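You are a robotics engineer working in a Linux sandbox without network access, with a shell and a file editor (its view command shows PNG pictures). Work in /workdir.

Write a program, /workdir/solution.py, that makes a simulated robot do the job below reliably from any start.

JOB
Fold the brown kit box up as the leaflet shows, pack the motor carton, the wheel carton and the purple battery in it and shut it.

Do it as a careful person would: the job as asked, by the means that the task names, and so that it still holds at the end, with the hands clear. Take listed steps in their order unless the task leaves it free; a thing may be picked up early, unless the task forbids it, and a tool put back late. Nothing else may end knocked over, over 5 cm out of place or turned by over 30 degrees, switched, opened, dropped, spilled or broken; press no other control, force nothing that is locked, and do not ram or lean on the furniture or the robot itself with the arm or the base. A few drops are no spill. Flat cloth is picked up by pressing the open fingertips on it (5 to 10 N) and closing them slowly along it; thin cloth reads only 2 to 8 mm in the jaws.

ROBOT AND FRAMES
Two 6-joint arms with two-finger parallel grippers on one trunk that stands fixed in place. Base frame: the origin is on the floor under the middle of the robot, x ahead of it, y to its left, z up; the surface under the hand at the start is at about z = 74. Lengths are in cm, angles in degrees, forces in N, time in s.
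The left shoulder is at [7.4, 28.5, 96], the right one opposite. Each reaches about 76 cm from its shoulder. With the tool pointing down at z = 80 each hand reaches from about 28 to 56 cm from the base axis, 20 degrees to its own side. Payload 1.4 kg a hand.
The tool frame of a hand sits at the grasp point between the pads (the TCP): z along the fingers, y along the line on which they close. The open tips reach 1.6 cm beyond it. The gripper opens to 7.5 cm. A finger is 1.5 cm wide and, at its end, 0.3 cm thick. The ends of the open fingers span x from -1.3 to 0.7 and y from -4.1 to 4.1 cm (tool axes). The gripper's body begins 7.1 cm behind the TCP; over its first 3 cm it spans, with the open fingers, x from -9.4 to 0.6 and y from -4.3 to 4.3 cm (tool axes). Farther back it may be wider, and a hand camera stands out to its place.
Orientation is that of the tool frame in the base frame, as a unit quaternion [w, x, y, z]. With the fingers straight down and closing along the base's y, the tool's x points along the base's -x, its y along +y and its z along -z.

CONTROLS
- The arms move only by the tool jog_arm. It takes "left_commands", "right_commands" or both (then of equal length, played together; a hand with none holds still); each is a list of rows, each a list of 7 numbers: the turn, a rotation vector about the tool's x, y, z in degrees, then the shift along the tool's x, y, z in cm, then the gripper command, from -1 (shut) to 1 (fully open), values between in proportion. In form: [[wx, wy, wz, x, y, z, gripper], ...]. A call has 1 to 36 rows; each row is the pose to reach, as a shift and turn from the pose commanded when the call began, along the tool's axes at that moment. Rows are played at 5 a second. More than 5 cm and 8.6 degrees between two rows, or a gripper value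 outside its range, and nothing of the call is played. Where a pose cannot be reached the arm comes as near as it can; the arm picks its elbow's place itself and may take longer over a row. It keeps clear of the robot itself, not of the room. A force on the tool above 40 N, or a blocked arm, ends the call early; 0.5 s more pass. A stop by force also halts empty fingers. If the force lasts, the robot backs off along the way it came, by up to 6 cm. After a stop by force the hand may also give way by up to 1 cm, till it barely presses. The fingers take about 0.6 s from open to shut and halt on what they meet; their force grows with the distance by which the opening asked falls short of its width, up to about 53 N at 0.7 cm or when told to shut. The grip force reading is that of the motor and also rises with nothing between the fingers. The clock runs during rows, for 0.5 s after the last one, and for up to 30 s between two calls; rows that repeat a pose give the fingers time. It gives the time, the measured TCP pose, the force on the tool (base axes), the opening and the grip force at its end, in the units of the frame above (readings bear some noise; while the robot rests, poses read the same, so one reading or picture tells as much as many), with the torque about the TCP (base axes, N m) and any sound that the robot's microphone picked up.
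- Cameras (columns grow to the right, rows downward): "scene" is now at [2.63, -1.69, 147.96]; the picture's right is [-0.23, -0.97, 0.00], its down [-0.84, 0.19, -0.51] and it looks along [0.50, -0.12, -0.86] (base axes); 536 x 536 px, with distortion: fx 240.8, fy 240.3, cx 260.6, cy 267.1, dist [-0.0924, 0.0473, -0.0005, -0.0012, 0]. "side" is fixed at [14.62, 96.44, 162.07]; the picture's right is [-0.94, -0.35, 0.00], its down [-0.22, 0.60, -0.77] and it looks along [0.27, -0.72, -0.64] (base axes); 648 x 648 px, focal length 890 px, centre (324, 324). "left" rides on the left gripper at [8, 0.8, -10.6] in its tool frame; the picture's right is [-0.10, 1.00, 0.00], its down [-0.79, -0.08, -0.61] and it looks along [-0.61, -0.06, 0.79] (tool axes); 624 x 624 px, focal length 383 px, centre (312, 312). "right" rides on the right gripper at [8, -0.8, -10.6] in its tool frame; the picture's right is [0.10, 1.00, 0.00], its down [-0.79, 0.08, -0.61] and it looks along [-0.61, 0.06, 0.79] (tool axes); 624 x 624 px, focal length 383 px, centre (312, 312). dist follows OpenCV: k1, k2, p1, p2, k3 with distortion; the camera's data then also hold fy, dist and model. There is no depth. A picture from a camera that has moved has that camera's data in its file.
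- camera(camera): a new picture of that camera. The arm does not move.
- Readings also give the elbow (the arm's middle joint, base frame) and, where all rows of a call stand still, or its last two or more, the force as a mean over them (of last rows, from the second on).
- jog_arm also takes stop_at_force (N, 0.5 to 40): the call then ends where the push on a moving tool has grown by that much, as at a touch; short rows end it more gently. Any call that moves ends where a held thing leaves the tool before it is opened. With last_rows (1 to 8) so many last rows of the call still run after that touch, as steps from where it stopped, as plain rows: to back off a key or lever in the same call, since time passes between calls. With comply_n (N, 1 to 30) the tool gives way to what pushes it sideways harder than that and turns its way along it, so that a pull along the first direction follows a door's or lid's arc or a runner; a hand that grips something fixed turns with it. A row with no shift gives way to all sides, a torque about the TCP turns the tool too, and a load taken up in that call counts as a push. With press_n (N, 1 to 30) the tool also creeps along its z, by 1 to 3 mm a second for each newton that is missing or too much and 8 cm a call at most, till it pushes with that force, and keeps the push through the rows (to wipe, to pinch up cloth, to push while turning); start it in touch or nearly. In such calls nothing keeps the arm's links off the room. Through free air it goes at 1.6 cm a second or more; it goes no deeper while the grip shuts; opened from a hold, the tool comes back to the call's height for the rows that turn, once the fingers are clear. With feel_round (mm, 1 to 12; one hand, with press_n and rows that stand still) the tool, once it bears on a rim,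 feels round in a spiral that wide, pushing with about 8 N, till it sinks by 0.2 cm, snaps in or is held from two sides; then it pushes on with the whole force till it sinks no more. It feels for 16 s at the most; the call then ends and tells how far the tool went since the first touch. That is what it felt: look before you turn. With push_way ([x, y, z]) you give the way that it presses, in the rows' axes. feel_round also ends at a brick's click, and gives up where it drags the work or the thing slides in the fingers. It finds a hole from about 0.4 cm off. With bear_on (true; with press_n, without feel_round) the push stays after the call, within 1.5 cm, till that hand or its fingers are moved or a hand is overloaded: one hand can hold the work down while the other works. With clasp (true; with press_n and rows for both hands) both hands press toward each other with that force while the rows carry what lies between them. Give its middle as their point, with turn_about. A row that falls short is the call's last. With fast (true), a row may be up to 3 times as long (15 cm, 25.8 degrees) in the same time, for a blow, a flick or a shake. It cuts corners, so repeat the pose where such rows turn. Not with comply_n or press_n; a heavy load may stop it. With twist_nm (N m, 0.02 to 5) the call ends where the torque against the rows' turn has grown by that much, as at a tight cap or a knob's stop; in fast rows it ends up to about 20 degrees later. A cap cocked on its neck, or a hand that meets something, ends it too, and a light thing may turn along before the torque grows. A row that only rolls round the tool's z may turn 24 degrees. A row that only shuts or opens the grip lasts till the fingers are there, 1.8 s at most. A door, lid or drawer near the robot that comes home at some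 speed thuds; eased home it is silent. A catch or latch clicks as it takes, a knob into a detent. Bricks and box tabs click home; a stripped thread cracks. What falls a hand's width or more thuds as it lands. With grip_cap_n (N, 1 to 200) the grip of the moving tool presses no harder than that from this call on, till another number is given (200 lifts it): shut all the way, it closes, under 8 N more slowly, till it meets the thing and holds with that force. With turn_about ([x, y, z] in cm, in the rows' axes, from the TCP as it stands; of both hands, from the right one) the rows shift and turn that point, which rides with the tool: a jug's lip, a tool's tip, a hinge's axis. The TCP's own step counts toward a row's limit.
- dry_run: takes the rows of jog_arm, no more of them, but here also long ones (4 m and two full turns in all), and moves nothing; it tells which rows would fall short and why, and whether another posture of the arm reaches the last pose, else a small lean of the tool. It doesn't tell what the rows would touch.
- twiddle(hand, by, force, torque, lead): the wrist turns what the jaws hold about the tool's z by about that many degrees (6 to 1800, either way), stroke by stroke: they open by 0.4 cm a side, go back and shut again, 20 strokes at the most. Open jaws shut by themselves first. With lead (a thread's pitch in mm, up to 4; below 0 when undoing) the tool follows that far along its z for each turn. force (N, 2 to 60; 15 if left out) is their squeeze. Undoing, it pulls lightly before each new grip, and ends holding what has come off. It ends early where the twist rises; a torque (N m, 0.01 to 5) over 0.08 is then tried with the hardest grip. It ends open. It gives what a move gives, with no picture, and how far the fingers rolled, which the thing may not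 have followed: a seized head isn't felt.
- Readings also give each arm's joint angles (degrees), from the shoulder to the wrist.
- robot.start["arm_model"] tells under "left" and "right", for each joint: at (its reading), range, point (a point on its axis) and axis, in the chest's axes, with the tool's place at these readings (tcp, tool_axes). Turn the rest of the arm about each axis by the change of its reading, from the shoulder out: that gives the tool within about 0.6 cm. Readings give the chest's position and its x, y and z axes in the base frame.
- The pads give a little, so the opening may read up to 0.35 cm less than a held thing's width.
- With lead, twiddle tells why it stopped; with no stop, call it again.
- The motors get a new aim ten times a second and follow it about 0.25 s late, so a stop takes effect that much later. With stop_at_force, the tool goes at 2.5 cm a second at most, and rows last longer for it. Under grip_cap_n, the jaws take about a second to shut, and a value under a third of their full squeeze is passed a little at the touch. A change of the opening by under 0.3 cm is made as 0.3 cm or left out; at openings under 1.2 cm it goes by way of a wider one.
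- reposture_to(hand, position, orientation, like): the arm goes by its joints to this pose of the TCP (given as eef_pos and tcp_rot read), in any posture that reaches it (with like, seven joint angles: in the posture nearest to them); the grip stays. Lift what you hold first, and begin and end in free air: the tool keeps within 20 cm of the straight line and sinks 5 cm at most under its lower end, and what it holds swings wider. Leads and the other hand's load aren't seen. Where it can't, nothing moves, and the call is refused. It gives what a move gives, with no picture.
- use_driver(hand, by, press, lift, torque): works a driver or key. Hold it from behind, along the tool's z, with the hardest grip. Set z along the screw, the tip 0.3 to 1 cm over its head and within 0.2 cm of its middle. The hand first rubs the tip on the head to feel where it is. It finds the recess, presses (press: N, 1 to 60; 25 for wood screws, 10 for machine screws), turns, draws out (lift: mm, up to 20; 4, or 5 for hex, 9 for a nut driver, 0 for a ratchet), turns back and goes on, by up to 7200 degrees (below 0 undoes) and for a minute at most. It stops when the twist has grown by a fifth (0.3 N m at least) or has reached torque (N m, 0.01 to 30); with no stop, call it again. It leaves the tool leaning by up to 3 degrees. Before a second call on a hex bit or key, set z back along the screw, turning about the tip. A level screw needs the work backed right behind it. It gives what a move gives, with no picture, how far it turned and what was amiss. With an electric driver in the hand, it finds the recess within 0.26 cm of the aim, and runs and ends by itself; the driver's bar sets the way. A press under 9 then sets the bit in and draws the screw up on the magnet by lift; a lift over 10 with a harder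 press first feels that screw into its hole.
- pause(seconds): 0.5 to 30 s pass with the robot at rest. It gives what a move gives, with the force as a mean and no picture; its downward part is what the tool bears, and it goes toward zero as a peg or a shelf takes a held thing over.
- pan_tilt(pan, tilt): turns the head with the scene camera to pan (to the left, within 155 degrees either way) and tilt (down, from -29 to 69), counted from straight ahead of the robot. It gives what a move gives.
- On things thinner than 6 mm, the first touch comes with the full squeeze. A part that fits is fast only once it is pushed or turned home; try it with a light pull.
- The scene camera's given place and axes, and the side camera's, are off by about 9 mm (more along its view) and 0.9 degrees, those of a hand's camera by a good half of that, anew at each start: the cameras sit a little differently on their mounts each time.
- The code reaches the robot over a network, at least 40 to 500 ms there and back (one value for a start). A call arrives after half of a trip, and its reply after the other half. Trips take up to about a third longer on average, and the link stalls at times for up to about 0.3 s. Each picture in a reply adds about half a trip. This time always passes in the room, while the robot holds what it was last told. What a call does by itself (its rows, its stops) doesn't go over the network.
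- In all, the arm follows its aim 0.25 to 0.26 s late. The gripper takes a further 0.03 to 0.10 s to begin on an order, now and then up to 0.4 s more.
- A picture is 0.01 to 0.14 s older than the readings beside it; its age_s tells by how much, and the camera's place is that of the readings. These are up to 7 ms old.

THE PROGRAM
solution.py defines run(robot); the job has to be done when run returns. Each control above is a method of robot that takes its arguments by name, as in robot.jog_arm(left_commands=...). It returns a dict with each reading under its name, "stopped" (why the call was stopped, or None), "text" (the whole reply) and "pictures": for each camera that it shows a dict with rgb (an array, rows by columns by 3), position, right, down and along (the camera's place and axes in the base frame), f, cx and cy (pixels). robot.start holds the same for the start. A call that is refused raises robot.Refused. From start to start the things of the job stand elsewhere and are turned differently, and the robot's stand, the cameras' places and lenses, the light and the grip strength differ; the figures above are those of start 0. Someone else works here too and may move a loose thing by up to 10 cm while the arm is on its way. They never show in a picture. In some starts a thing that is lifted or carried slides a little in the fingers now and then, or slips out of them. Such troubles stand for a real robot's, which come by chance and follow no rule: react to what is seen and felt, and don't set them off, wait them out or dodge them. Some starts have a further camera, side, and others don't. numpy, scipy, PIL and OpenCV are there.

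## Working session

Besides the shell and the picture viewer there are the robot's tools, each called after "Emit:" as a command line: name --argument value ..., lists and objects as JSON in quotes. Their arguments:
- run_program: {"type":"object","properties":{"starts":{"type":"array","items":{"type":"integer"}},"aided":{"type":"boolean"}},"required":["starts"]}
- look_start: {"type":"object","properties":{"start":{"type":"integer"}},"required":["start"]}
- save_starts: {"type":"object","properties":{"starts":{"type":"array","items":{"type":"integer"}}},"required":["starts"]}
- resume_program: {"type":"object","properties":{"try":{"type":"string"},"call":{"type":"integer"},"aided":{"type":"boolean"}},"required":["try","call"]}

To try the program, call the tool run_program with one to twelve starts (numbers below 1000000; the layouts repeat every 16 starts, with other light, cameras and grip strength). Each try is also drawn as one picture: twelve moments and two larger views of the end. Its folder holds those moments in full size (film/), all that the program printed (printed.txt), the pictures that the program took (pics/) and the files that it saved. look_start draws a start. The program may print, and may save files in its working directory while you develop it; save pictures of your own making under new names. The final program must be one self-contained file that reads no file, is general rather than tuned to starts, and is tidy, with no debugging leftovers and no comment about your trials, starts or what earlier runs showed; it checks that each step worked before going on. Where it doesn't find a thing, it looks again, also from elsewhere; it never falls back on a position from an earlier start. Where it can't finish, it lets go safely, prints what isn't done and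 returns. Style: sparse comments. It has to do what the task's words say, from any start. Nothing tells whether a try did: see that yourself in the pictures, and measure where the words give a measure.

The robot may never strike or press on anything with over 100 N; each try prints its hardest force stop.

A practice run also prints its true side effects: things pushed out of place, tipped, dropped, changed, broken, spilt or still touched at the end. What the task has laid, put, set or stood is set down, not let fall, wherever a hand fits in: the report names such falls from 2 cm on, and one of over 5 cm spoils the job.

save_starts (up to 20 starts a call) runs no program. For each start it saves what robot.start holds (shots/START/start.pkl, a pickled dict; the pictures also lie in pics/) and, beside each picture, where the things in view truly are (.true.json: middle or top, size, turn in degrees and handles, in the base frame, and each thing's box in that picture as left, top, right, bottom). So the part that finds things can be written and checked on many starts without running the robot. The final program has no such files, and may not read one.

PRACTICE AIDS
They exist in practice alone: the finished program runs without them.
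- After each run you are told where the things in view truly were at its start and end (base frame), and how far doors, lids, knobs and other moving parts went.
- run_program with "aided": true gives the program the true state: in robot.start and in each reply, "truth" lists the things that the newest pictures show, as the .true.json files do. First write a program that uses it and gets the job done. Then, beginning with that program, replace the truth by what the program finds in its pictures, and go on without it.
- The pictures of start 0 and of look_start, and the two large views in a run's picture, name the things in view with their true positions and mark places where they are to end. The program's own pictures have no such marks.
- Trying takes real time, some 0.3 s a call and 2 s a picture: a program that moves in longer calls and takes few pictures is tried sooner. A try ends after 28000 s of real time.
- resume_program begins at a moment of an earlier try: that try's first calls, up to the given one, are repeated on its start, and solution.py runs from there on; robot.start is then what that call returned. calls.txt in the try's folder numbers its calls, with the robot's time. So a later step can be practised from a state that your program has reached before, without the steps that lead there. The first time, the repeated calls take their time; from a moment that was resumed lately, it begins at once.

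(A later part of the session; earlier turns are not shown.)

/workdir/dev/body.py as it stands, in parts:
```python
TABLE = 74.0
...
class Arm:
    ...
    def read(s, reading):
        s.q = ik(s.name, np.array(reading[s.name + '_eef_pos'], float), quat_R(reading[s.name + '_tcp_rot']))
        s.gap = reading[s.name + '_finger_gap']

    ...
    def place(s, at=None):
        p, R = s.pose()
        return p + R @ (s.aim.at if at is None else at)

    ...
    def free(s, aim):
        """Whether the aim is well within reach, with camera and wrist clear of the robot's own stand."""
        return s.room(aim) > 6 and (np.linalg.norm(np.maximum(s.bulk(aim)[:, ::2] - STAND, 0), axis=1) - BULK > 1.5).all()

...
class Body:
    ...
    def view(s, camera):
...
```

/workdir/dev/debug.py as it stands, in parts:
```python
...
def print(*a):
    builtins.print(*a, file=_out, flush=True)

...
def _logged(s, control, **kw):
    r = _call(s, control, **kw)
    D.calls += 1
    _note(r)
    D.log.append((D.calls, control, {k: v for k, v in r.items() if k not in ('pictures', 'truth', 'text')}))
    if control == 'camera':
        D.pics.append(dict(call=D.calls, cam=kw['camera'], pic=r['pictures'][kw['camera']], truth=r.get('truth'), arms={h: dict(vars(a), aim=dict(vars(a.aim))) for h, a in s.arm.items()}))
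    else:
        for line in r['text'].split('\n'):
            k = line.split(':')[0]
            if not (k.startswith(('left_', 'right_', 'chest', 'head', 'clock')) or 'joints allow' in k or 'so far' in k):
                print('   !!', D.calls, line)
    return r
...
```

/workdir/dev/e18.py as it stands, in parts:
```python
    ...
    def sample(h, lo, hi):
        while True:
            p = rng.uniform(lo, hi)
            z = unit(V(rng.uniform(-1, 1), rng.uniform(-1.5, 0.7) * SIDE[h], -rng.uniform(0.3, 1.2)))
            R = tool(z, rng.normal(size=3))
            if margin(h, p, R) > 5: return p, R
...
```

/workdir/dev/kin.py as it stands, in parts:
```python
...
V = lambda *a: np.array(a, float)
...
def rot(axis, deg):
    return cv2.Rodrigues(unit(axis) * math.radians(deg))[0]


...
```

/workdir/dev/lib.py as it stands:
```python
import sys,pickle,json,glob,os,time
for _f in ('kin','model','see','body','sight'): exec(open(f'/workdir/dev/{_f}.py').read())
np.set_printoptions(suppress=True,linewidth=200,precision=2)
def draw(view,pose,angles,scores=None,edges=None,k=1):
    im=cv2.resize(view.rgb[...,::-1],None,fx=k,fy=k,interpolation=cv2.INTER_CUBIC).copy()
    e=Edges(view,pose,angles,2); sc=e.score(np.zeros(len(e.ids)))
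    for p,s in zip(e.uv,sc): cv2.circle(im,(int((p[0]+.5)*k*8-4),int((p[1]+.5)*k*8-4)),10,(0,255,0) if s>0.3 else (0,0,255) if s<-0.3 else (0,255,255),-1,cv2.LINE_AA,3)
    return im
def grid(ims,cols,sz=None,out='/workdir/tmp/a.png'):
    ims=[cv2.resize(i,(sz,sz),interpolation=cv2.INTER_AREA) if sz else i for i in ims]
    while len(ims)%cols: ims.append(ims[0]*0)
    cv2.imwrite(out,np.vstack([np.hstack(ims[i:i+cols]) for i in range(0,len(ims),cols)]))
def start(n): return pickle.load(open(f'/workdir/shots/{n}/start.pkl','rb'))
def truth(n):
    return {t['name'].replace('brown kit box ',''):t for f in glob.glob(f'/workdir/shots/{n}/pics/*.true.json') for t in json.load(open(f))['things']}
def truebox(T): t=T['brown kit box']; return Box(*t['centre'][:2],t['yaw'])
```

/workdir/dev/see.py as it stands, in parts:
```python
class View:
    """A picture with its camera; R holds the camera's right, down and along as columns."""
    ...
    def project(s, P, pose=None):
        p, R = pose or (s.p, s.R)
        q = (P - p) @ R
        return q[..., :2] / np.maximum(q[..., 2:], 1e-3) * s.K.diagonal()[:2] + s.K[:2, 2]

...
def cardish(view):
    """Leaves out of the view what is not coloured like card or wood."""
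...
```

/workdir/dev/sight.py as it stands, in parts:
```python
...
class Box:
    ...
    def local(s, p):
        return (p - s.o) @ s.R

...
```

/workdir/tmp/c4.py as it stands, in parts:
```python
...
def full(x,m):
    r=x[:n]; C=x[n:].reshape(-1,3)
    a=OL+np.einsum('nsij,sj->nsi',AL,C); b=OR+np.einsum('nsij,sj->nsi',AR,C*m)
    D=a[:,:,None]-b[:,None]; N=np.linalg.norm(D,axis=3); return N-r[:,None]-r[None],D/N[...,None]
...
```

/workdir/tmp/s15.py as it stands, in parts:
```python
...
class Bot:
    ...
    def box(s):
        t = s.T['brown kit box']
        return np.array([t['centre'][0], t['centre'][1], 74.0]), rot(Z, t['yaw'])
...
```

View /workdir/tmp/b.png

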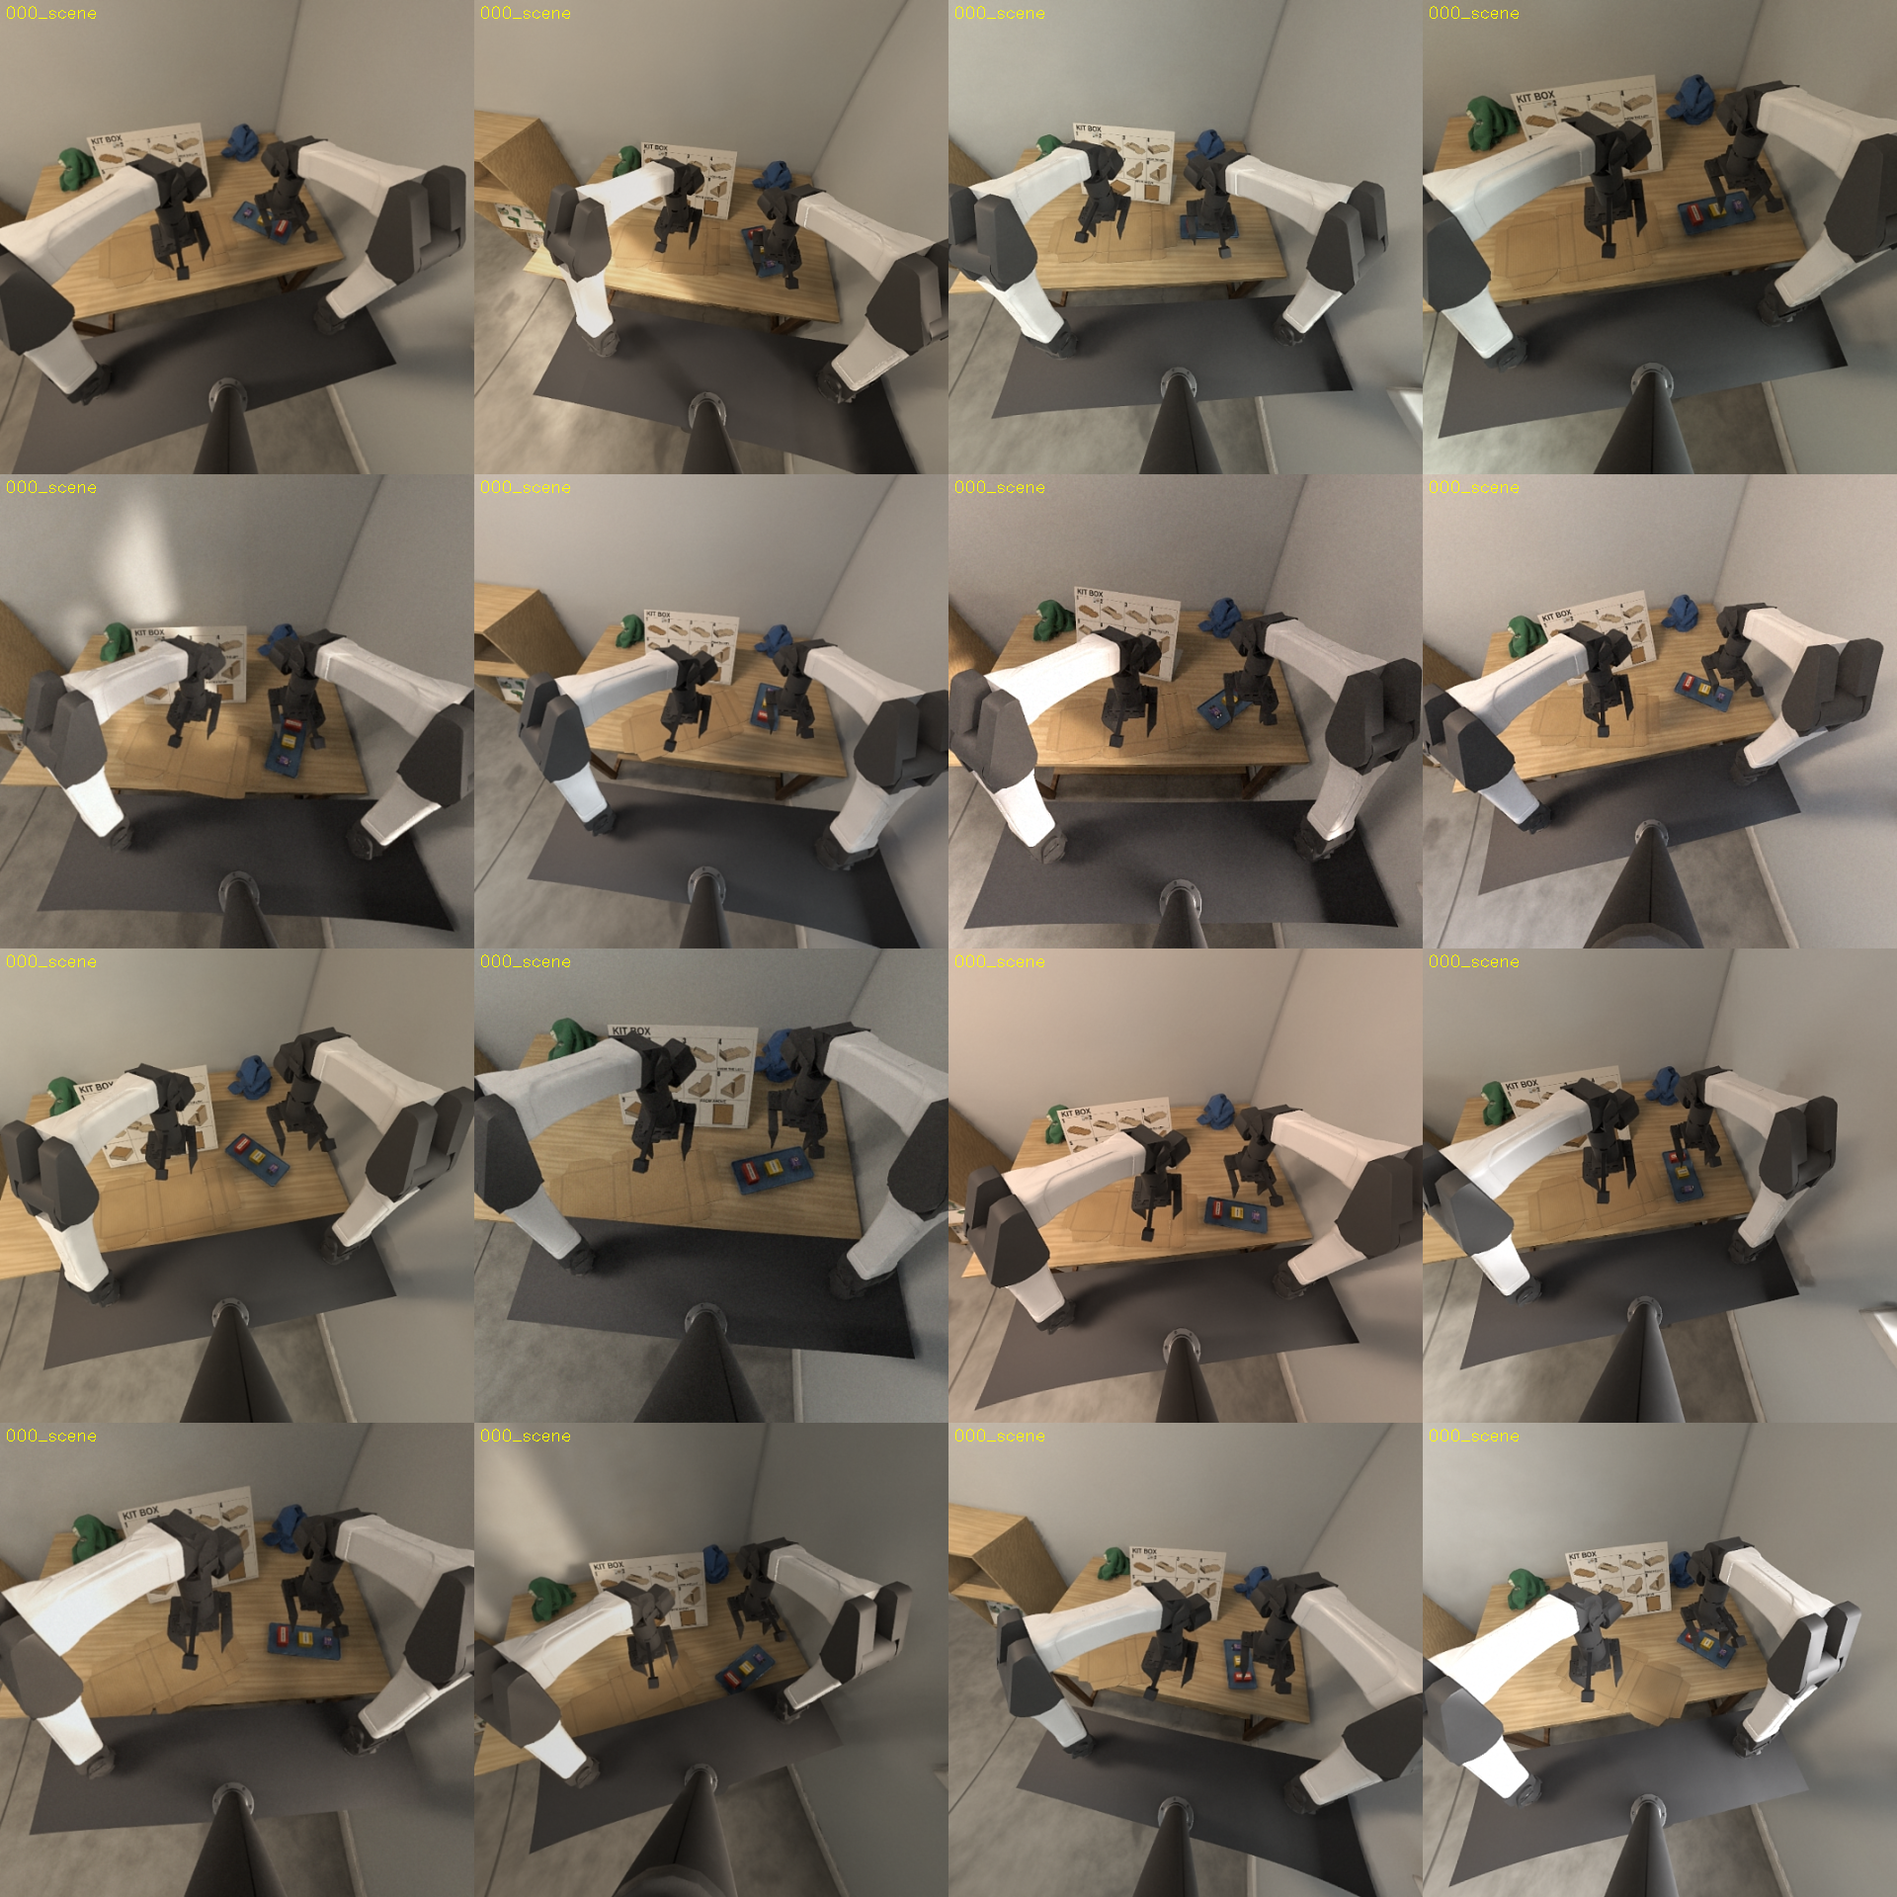

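```bash
cd /workdir && cat dev/e38.py dev/e44.py dev/e47.py dev/e49.py; ls -d runs/* | sed 's/.*_start//' | sort -n | uniq -c | tr '\n' ' '; for d in runs/*; do f=$(ls $d/pics/00[1-6]_scene.png 2>/dev/null | head -1); [ -n "$f" ] && echo $f; done | tr '\n' ' '; python3 - <<'E'
exec(open('/workdir/dev/lib.py').read())
for n in range(16):
    T=truth(n); print(n,[ (k[:5],T[k]['centre'][:2],T[k]['yaw']) for k in ('motor carton','wheel carton','purple battery') if k in T], [k for k in T if not any(w in k for w in ('wall','side','ear','lid','carton','battery','tray','kit box'))])
E
```

```text
def exp(body, box):
    true_box(box); P.update(pics=1)
    for k in range(3):
        if box.angles['right side'] > 12: break
        attempt(body, box, start_far_side); look(body, box, right_side=13)
    attempt(body, box, raise_side, 'right'); look(body, box, right_side=50)
    home(body, box, 'right')
    start_near_side(body, box); home(body, box, 'right')
    overfold_far_side(body, box); look(body, box, left_side=35, right_side=80)
    attempt(body, box, raise_side, 'left', 150); look(body, box, left_side=80)
def exp(body, box):
    home(body, box)
    take_box(body, box); look(body, box)
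    for side in HANDS:
        swing_ear(body, box, side + ' back ear'); home(body, box, 'left'); look(body, box)
def exp(body, box):
    P['mute'] = NAMES[1:4] + ['left side', 'right side', 'left front ear', 'right front ear']
    let_go(body, 'right', 4); take_box(body, box); look(body, box)
    raise_back(body, box); look(body, box, back_wall=34, lid=18)
    fold_flap(body, box); look(body, box)
    body.swing(left=body.arm['left'].aim.shifted(7 * Z))
    slide(body, box, 41, 10, 44, max(0, 58 - box.angles['lid'] - box.angles['back wall'])); look(body, box)
    for side in HANDS:
        fold_wing(body, box, side); look(body, box)
def exp(body, box):
    P['mute'] = NAMES[1:4] + ['left side', 'right side', 'left front ear', 'right front ear', 'left back ear', 'right back ear']
    for side in HANDS:
        P.update(pics=side == 'left')
        press_wing(body, box, side); look(body, box)
      5 0      21 3       8 6       1 7       4 8      69 11 runs/019_start0/pics/003_scene.png runs/019_start3/pics/003_scene.png runs/019_start7/pics/003_scene.png runs/020_start11/pics/003_scene.png runs/020_start3/pics/003_scene.png 0 [('motor', [43.5, -32.7], 139.0), ('wheel', [48.7, -27.3], 139.0), ('purpl', [53.9, -21.9], 134.0)] []
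1 [('motor', [58.7, -11.8], -66.0), ('wheel', [51.8, -14.6], -66.0), ('purpl', [44.9, -17.4], -71.0)] []
2 [('motor', [49.7, -8.0], 0.0), ('wheel', [49.5, -15.5], 0.0), ('purpl', [49.3, -23.0], -5.0)] []
3 [('motor', [39.7, -20.1], 8.0), ('wheel', [40.4, -27.6], 8.0), ('purpl', [41.2, -35.0], 3.0)] []
4 [('motor', [45.7, -20.4], -107.0), ('wheel', [38.6, -17.9], -107.0), ('purpl', [31.5, -15.4], -112.0)] []
5 [('motor', [52.6, -17.8], 80.0), ('wheel', [59.9, -19.4], 80.0), ('purpl', [67.3, -21.0], 75.0)] []
6 [('motor', [59.6, -24.6], -139.0), ('wheel', [55.0, -18.7], -139.0), ('purpl', [50.3, -12.9], -144.0)] []
7 [('motor', [48.2, -26.7], -36.0), ('wheel', [43.6, -32.7], -36.0), ('purpl', [39.0, -38.6], -41.0)] []
8 [('motor', [51.2, -14.2], -49.0), ('wheel', [45.4, -18.9], -49.0), ('purpl', [39.5, -23.6], -54.0)] []
9 [('motor', [36.7, -10.0], 21.0), ('wheel', [39.2, -17.1], 21.0), ('purpl', [41.8, -24.1], 16.0)] []
10 [('motor', [35.8, -18.6], -16.0), ('wheel', [33.5, -25.8], -16.0), ('purpl', [31.2, -32.9], -21.0)] []
11 [('motor', [48.6, -21.8], -85.0), ('wheel', [41.2, -22.2], -85.0), ('purpl', [33.7, -22.6], -90.0)] []
12 [('motor', [41.6, -19.6], -9.0), ('wheel', [40.1, -26.9], -9.0), ('purpl', [38.7, -34.3], -14.0)] []
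13 [('motor', [24.3, -20.2], 25.0), ('wheel', [27.2, -27.1], 25.0), ('purpl', [30.2, -34.0], 20.0)] []
14 [('motor', [43.9, -16.2], 103.0), ('wheel', [51.2, -14.7], 103.0), ('purpl', [58.6, -13.3], 98.0)] []
15 [('motor', [54.3, -29.5], -44.0), ('wheel', [48.9, -34.6], -44.0), ('purpl', [43.5, -39.8], -49.0)] []
```

```bash
cd /workdir && cat >> dev/sight.py <<'E'


def table_map(view, box):
    """Where the table's near edge runs, and the places (x, y) of what stands on it."""
    P = np.stack([*np.meshgrid(np.arange(12, 80, 0.5), np.arange(-40, 46, 0.5)), np.full((172, 136), TABLE)], -1)
    uv = view.project(P)
    c = np.stack([view.sample(view.rgb[..., k].astype(np.float32), uv) for k in range(3)], -1) + 8
    warm, light = 1 - c[..., 2] / c[..., 0], np.log(c[..., 0])
    q = box.local(P)
    blank = (abs(q[..., 0]) < 15) & (abs(q[..., 1] - 7.4) < 27.5)
    floor = (abs(q[..., :2]) < 8).all(-1)
    wood = (warm > 0.62 * np.median(warm[floor])) & (light > np.median(light[floor]) - 0.9)
    wood = cv2.morphologyEx(wood.astype(np.uint8), cv2.MORPH_OPEN, np.ones((5, 5))) > 0
    first = wood.argmax(1)
    rows = np.flatnonzero(wood.any(1) & ~blank[np.arange(len(first)), first])
    edge = np.polyfit(P[rows, 0, 1], P[0, first[rows], 0], 0 if len(rows) < 60 else 1)
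    edge = least_squares(lambda e: np.polyval(e, P[rows, 0, 1]) - P[0, first[rows], 0], edge, loss='cauchy', f_scale=0.5).x
    things = ~wood & ~((abs(q[..., 0]) < 13) & (abs(q[..., 1] - 7.4) < 25)) & (P[..., 0] > np.polyval(edge, P[..., 1]) + 2)
    things = cv2.morphologyEx(things.astype(np.uint8), cv2.MORPH_OPEN, np.ones((4, 4))) > 0
    table_map.pic = c - 8, things, P  #DEV
    return edge, P[things][:, :2]
E
cat > tmp/t1.py <<'E'
exec(open('/workdir/dev/lib.py').read())
ims=[]
srcs=[(int(r.split('start')[1]),[p for p in pickle.load(open(f'/workdir/runs/{r}/log.pkl','rb'))[1] if p['cam']=='scene'][0]['pic']) for r in ('019_start0','019_start3','019_start7','020_start11')]
srcs+=[(n,start(n)['pictures']['scene']) for n in (1,2,4,5,6,8,9,12,13,14,15)]
for n,pic in srcs:
    v=cardish(View(pic)); box=truebox(truth(n))
    edge,th=table_map(v,box); c,things,P=table_map.pic
    im=np.clip(c[...,::-1],0,255).astype(np.uint8); im=cv2.resize(im,None,fx=3,fy=3)
    cs=cv2.findContours(cv2.resize(things.astype(np.uint8),None,fx=3,fy=3,interpolation=0),cv2.RETR_LIST,1)[0]; cv2.drawContours(im,cs,-1,(0,0,255),1)
    cv2.line(im,(int((np.polyval(edge,-40)-12)*6),0),(int((np.polyval(edge,46)-12)*6),516),(0,255,0),1)
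    im=np.ascontiguousarray(im.transpose(1,0,2)[::-1,::-1]); cv2.putText(im,f'{n} {edge.round(2)}',(5,400),0,0.6,(0,255,255),1); ims.append(im[::1])
ims=[cv2.resize(i,(430,340),interpolation=cv2.INTER_AREA) for i in ims]; grid(ims,4)
E
python3 tmp/t1.py
```

```text
Traceback (most recent call last):
  File "/workdir/tmp/t1.py", line 3, in <module>
    srcs=[(int(r.split('start')[1]),[p for p in pickle.load(open(f'/workdir/runs/{r}/log.pkl','rb'))[1] if p['cam']=='scene'][0]['pic']) for r in ('019_start0','019_start3','019_start7','020_start11')]
                                                                                                           ~^^^^^^^
TypeError: tuple indices must be integers or slices, not str
```

View /workdir/tmp/a.png

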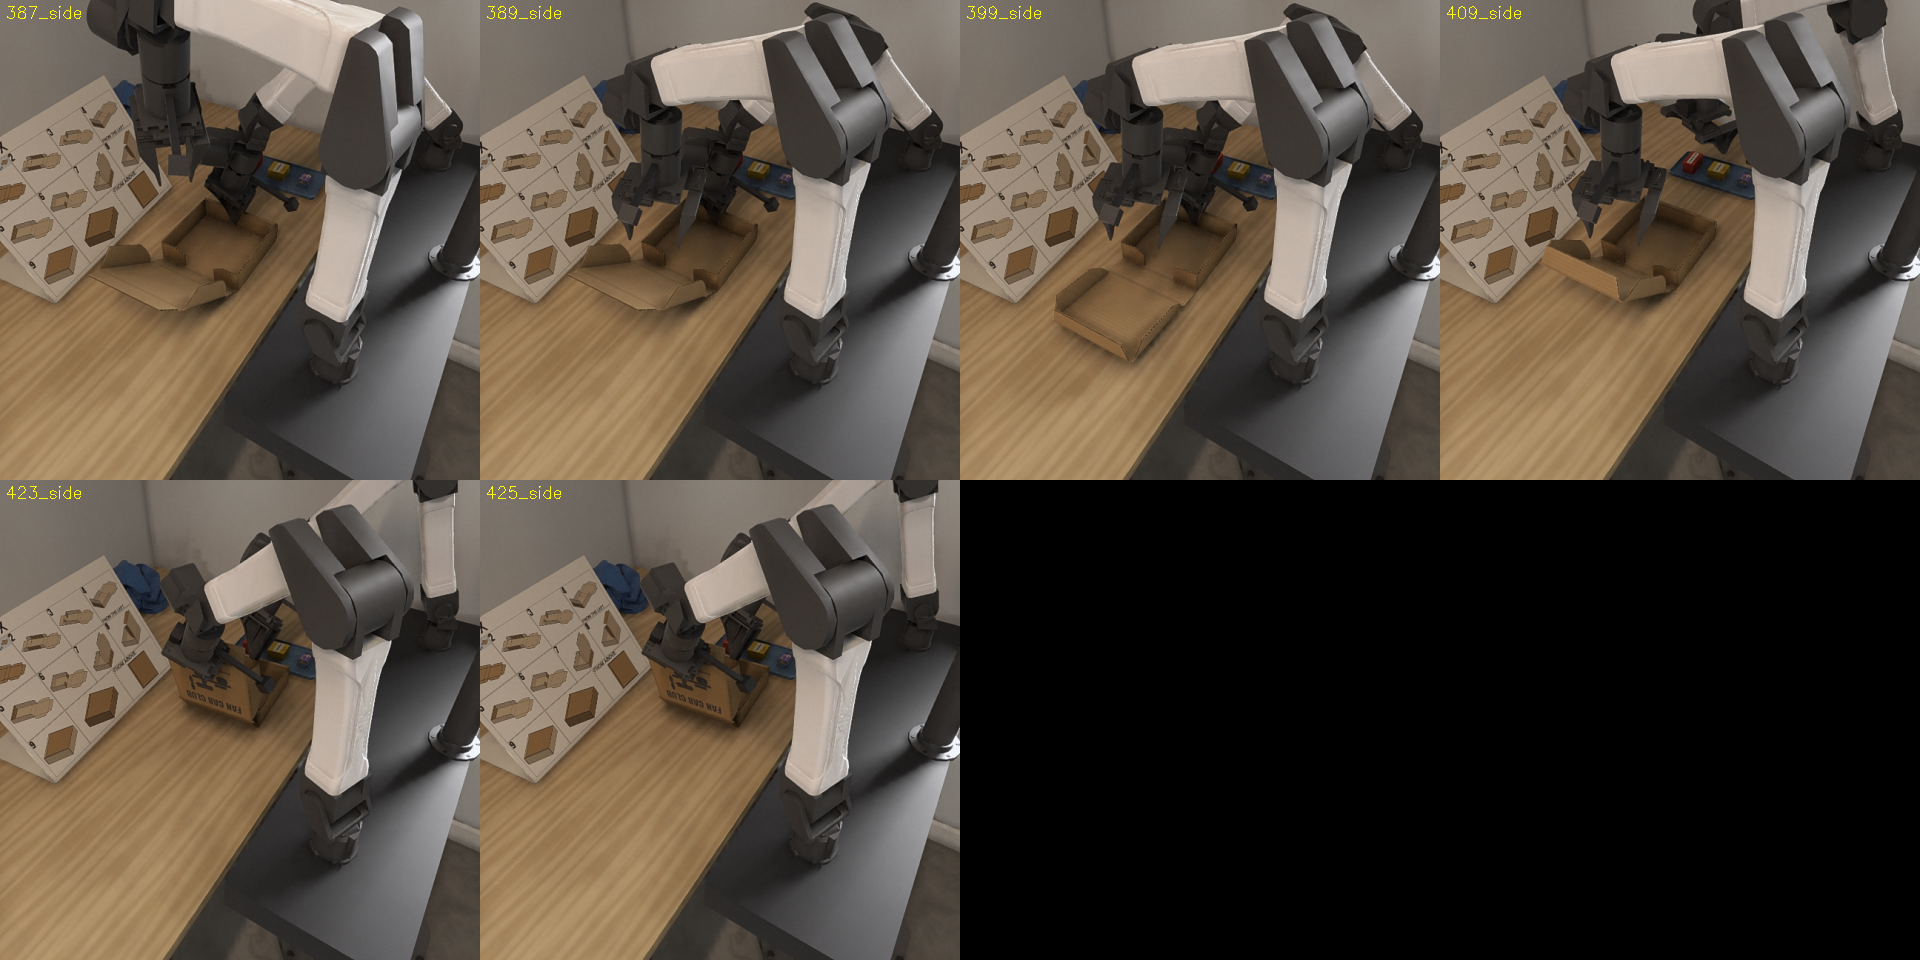

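```bash
cd /workdir && cat >> dev/lib.py <<'E'
def loadpic(f):
    d=json.load(open(f.replace('.png','.json'))); d['rgb']=cv2.imread(f)[...,::-1].copy(); return d
E
cat runs/019_start0/pics/003_scene.json; sed -i "s#\[p for p in pickle.load(open(f'/workdir/runs/{r}/log.pkl','rb'))\[1\] if p\['cam'\]=='scene'\]\[0\]\['pic'\]#loadpic(f'/workdir/runs/{r}/pics/003_scene.png')#" tmp/t1.py && python3 tmp/t1.py
```

```text
{"position": [2.63, -1.69, 147.96], "right": [-0.2267, -0.974, 0.0], "down": [-0.8357, 0.1945, -0.5135], "along": [0.5001, -0.1164, -0.8581], "f": 240.8, "cx": 260.6, "cy": 267.1, "fy": 240.3, "dist": [-0.0924, 0.0473, -0.0005, -0.0012, 0], "model": "radial", "age_s": 0.025}
```

View /workdir/tmp/a.png

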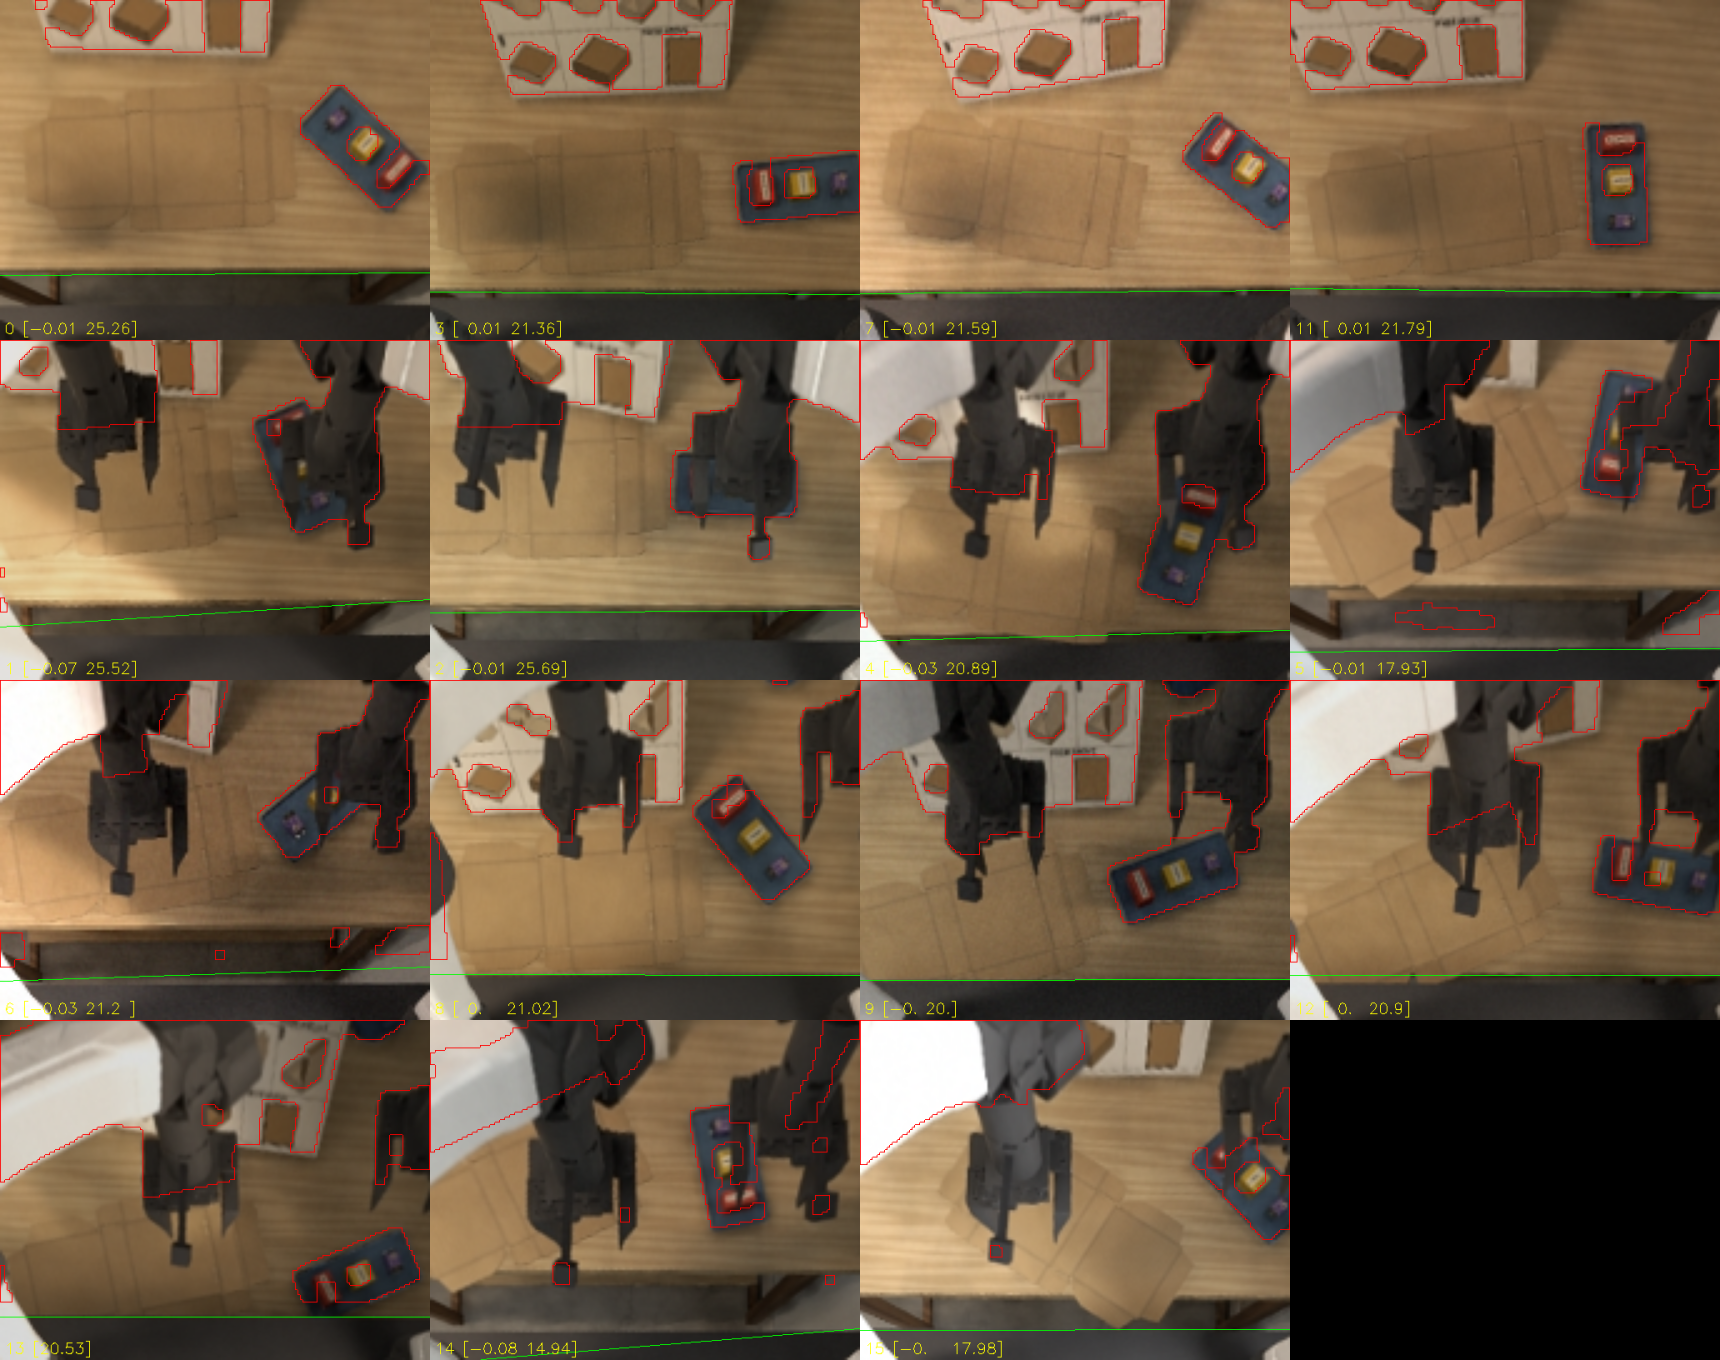

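```bash
cd /workdir && python3 - <<'E'
s=open('dev/sight.py').read()
s=s[:s.index('def table_map(')]+'''class Table:
    """The x of the table's near edge, and the places (x, y) that the tray and the leaflet cover."""
    def __init__(s, view, box):
        P = np.stack(np.broadcast_arrays(*np.meshgrid(np.arange(12, 80, 0.5), np.arange(-36, 46, 0.5)), TABLE), -1)
        red, blue = (view.sample(view.rgb[..., k].astype(np.float32), view.project(P)) + 8 for k in (0, 2))
        warm = 1 - blue / red
        usual = lambda a: np.median(a[(abs(P[..., 0] - box.o[0]) < 8) & (warm > 0.25)])
        wood = ((warm > 0.7 * usual(warm)) & (red > 0.4 * usual(red))).mean(0)
        rise = np.convolve(wood, np.repeat([1, -1], 6), 'same')
        s.edge = P[0, np.argmax(rise[:60]), 0] + 1.0
        things = (warm < 0.1) | (warm < 0.7 * usual(warm)) & (blue > 1.3 * usual(blue))
        things &= (P[..., 0] > s.edge + 1) & (abs(box.local(P)[..., :2] - (0, 7.4)) > (12, 25)).any(-1)
        s.things = P[cv2.morphologyEx(things.astype(np.uint8), cv2.MORPH_OPEN, np.ones((3, 3))) > 0][:, :2]

    def gap(s, place, low, high):
        """How far the things keep from a rectangle in the frame of a box at that place; below zero if they reach into it."""
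        q = (s.things - place[:2]) @ rot(Z, place[2])[:2, :2]
        return np.maximum(low - q, q - high).max(1).min(initial=9)

    def spot(s, x, y, near, low, high):
        """The place closest to (x, y) that lies `near` behind the edge and has the rectangle free."""
        places = [V(a, b, 0) for a in np.arange(34, 46.1, 0.5) for b in np.arange(4, 19.1, 0.5)]
        return min(places, key=lambda p: abs(p[0] - x) + abs(p[1] - y) + 9 * max(s.edge + near - p[0], 0) + 3 * max(-s.gap(p, low, high), 0))
'''
open('dev/sight.py','w').write(s)
s=open('tmp/t1.py').read()
s=s[:s.index('for n,pic')]+'''for n,pic in srcs:
    v=cardish(View(pic)); box=truebox(truth(n)); t=Table(v,box)
    print(n,t.edge, t.spot(38.5,12,8,(-14,-23),(17,34)), t.spot(39,12,13.5,(-14,-23),(17,34)), t.things[(t.things[:,1]>-2)&(t.things[:,1]<40),0].min())
'''
open('tmp/t1.py','w').write(s)
E
python3 tmp/t1.py
```

```text
0 26.0 [38.5 12.   0. ] [39.5 12.   0. ] 69.0
3 22.5 [38.5 12.   0. ] [39. 12.  0.] 60.5
7 22.5 [38.5 12.   0. ] [39. 12.  0.] 59.5
11 23.0 [38.5 12.   0. ] [39. 12.  0.] 61.5
1 27.0 [44.  12.5  0. ] [44.  12.5  0. ] 29.0
2 26.5 [38.5 19.   0. ] [40. 19.  0.] 61.0
4 21.5 [38.5 11.5  0. ] [39.  11.5  0. ] 55.5
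5 29.0 [37.   9.5  0. ] [42.5  8.5  0. ] 56.0
6 28.5 [38.5 16.   0. ] [42.  13.5  0. ] 60.5
8 22.0 [34. 12.  0.] [35.5 12.   0. ] 46.0
9 21.0 [34. 13.  0.] [34.5 12.5  0. ] 45.5
12 21.5 [35. 10.  0.] [35. 10.  0.] 55.0
13 21.5 [34.   8.5  0. ] [35.   8.5  0. ] 50.0
14 28.0 [46. 12.  0.] [46. 12.  0.] 29.5
15 25.0 [43. 12.  0.] [43. 12.  0.] 32.0
```

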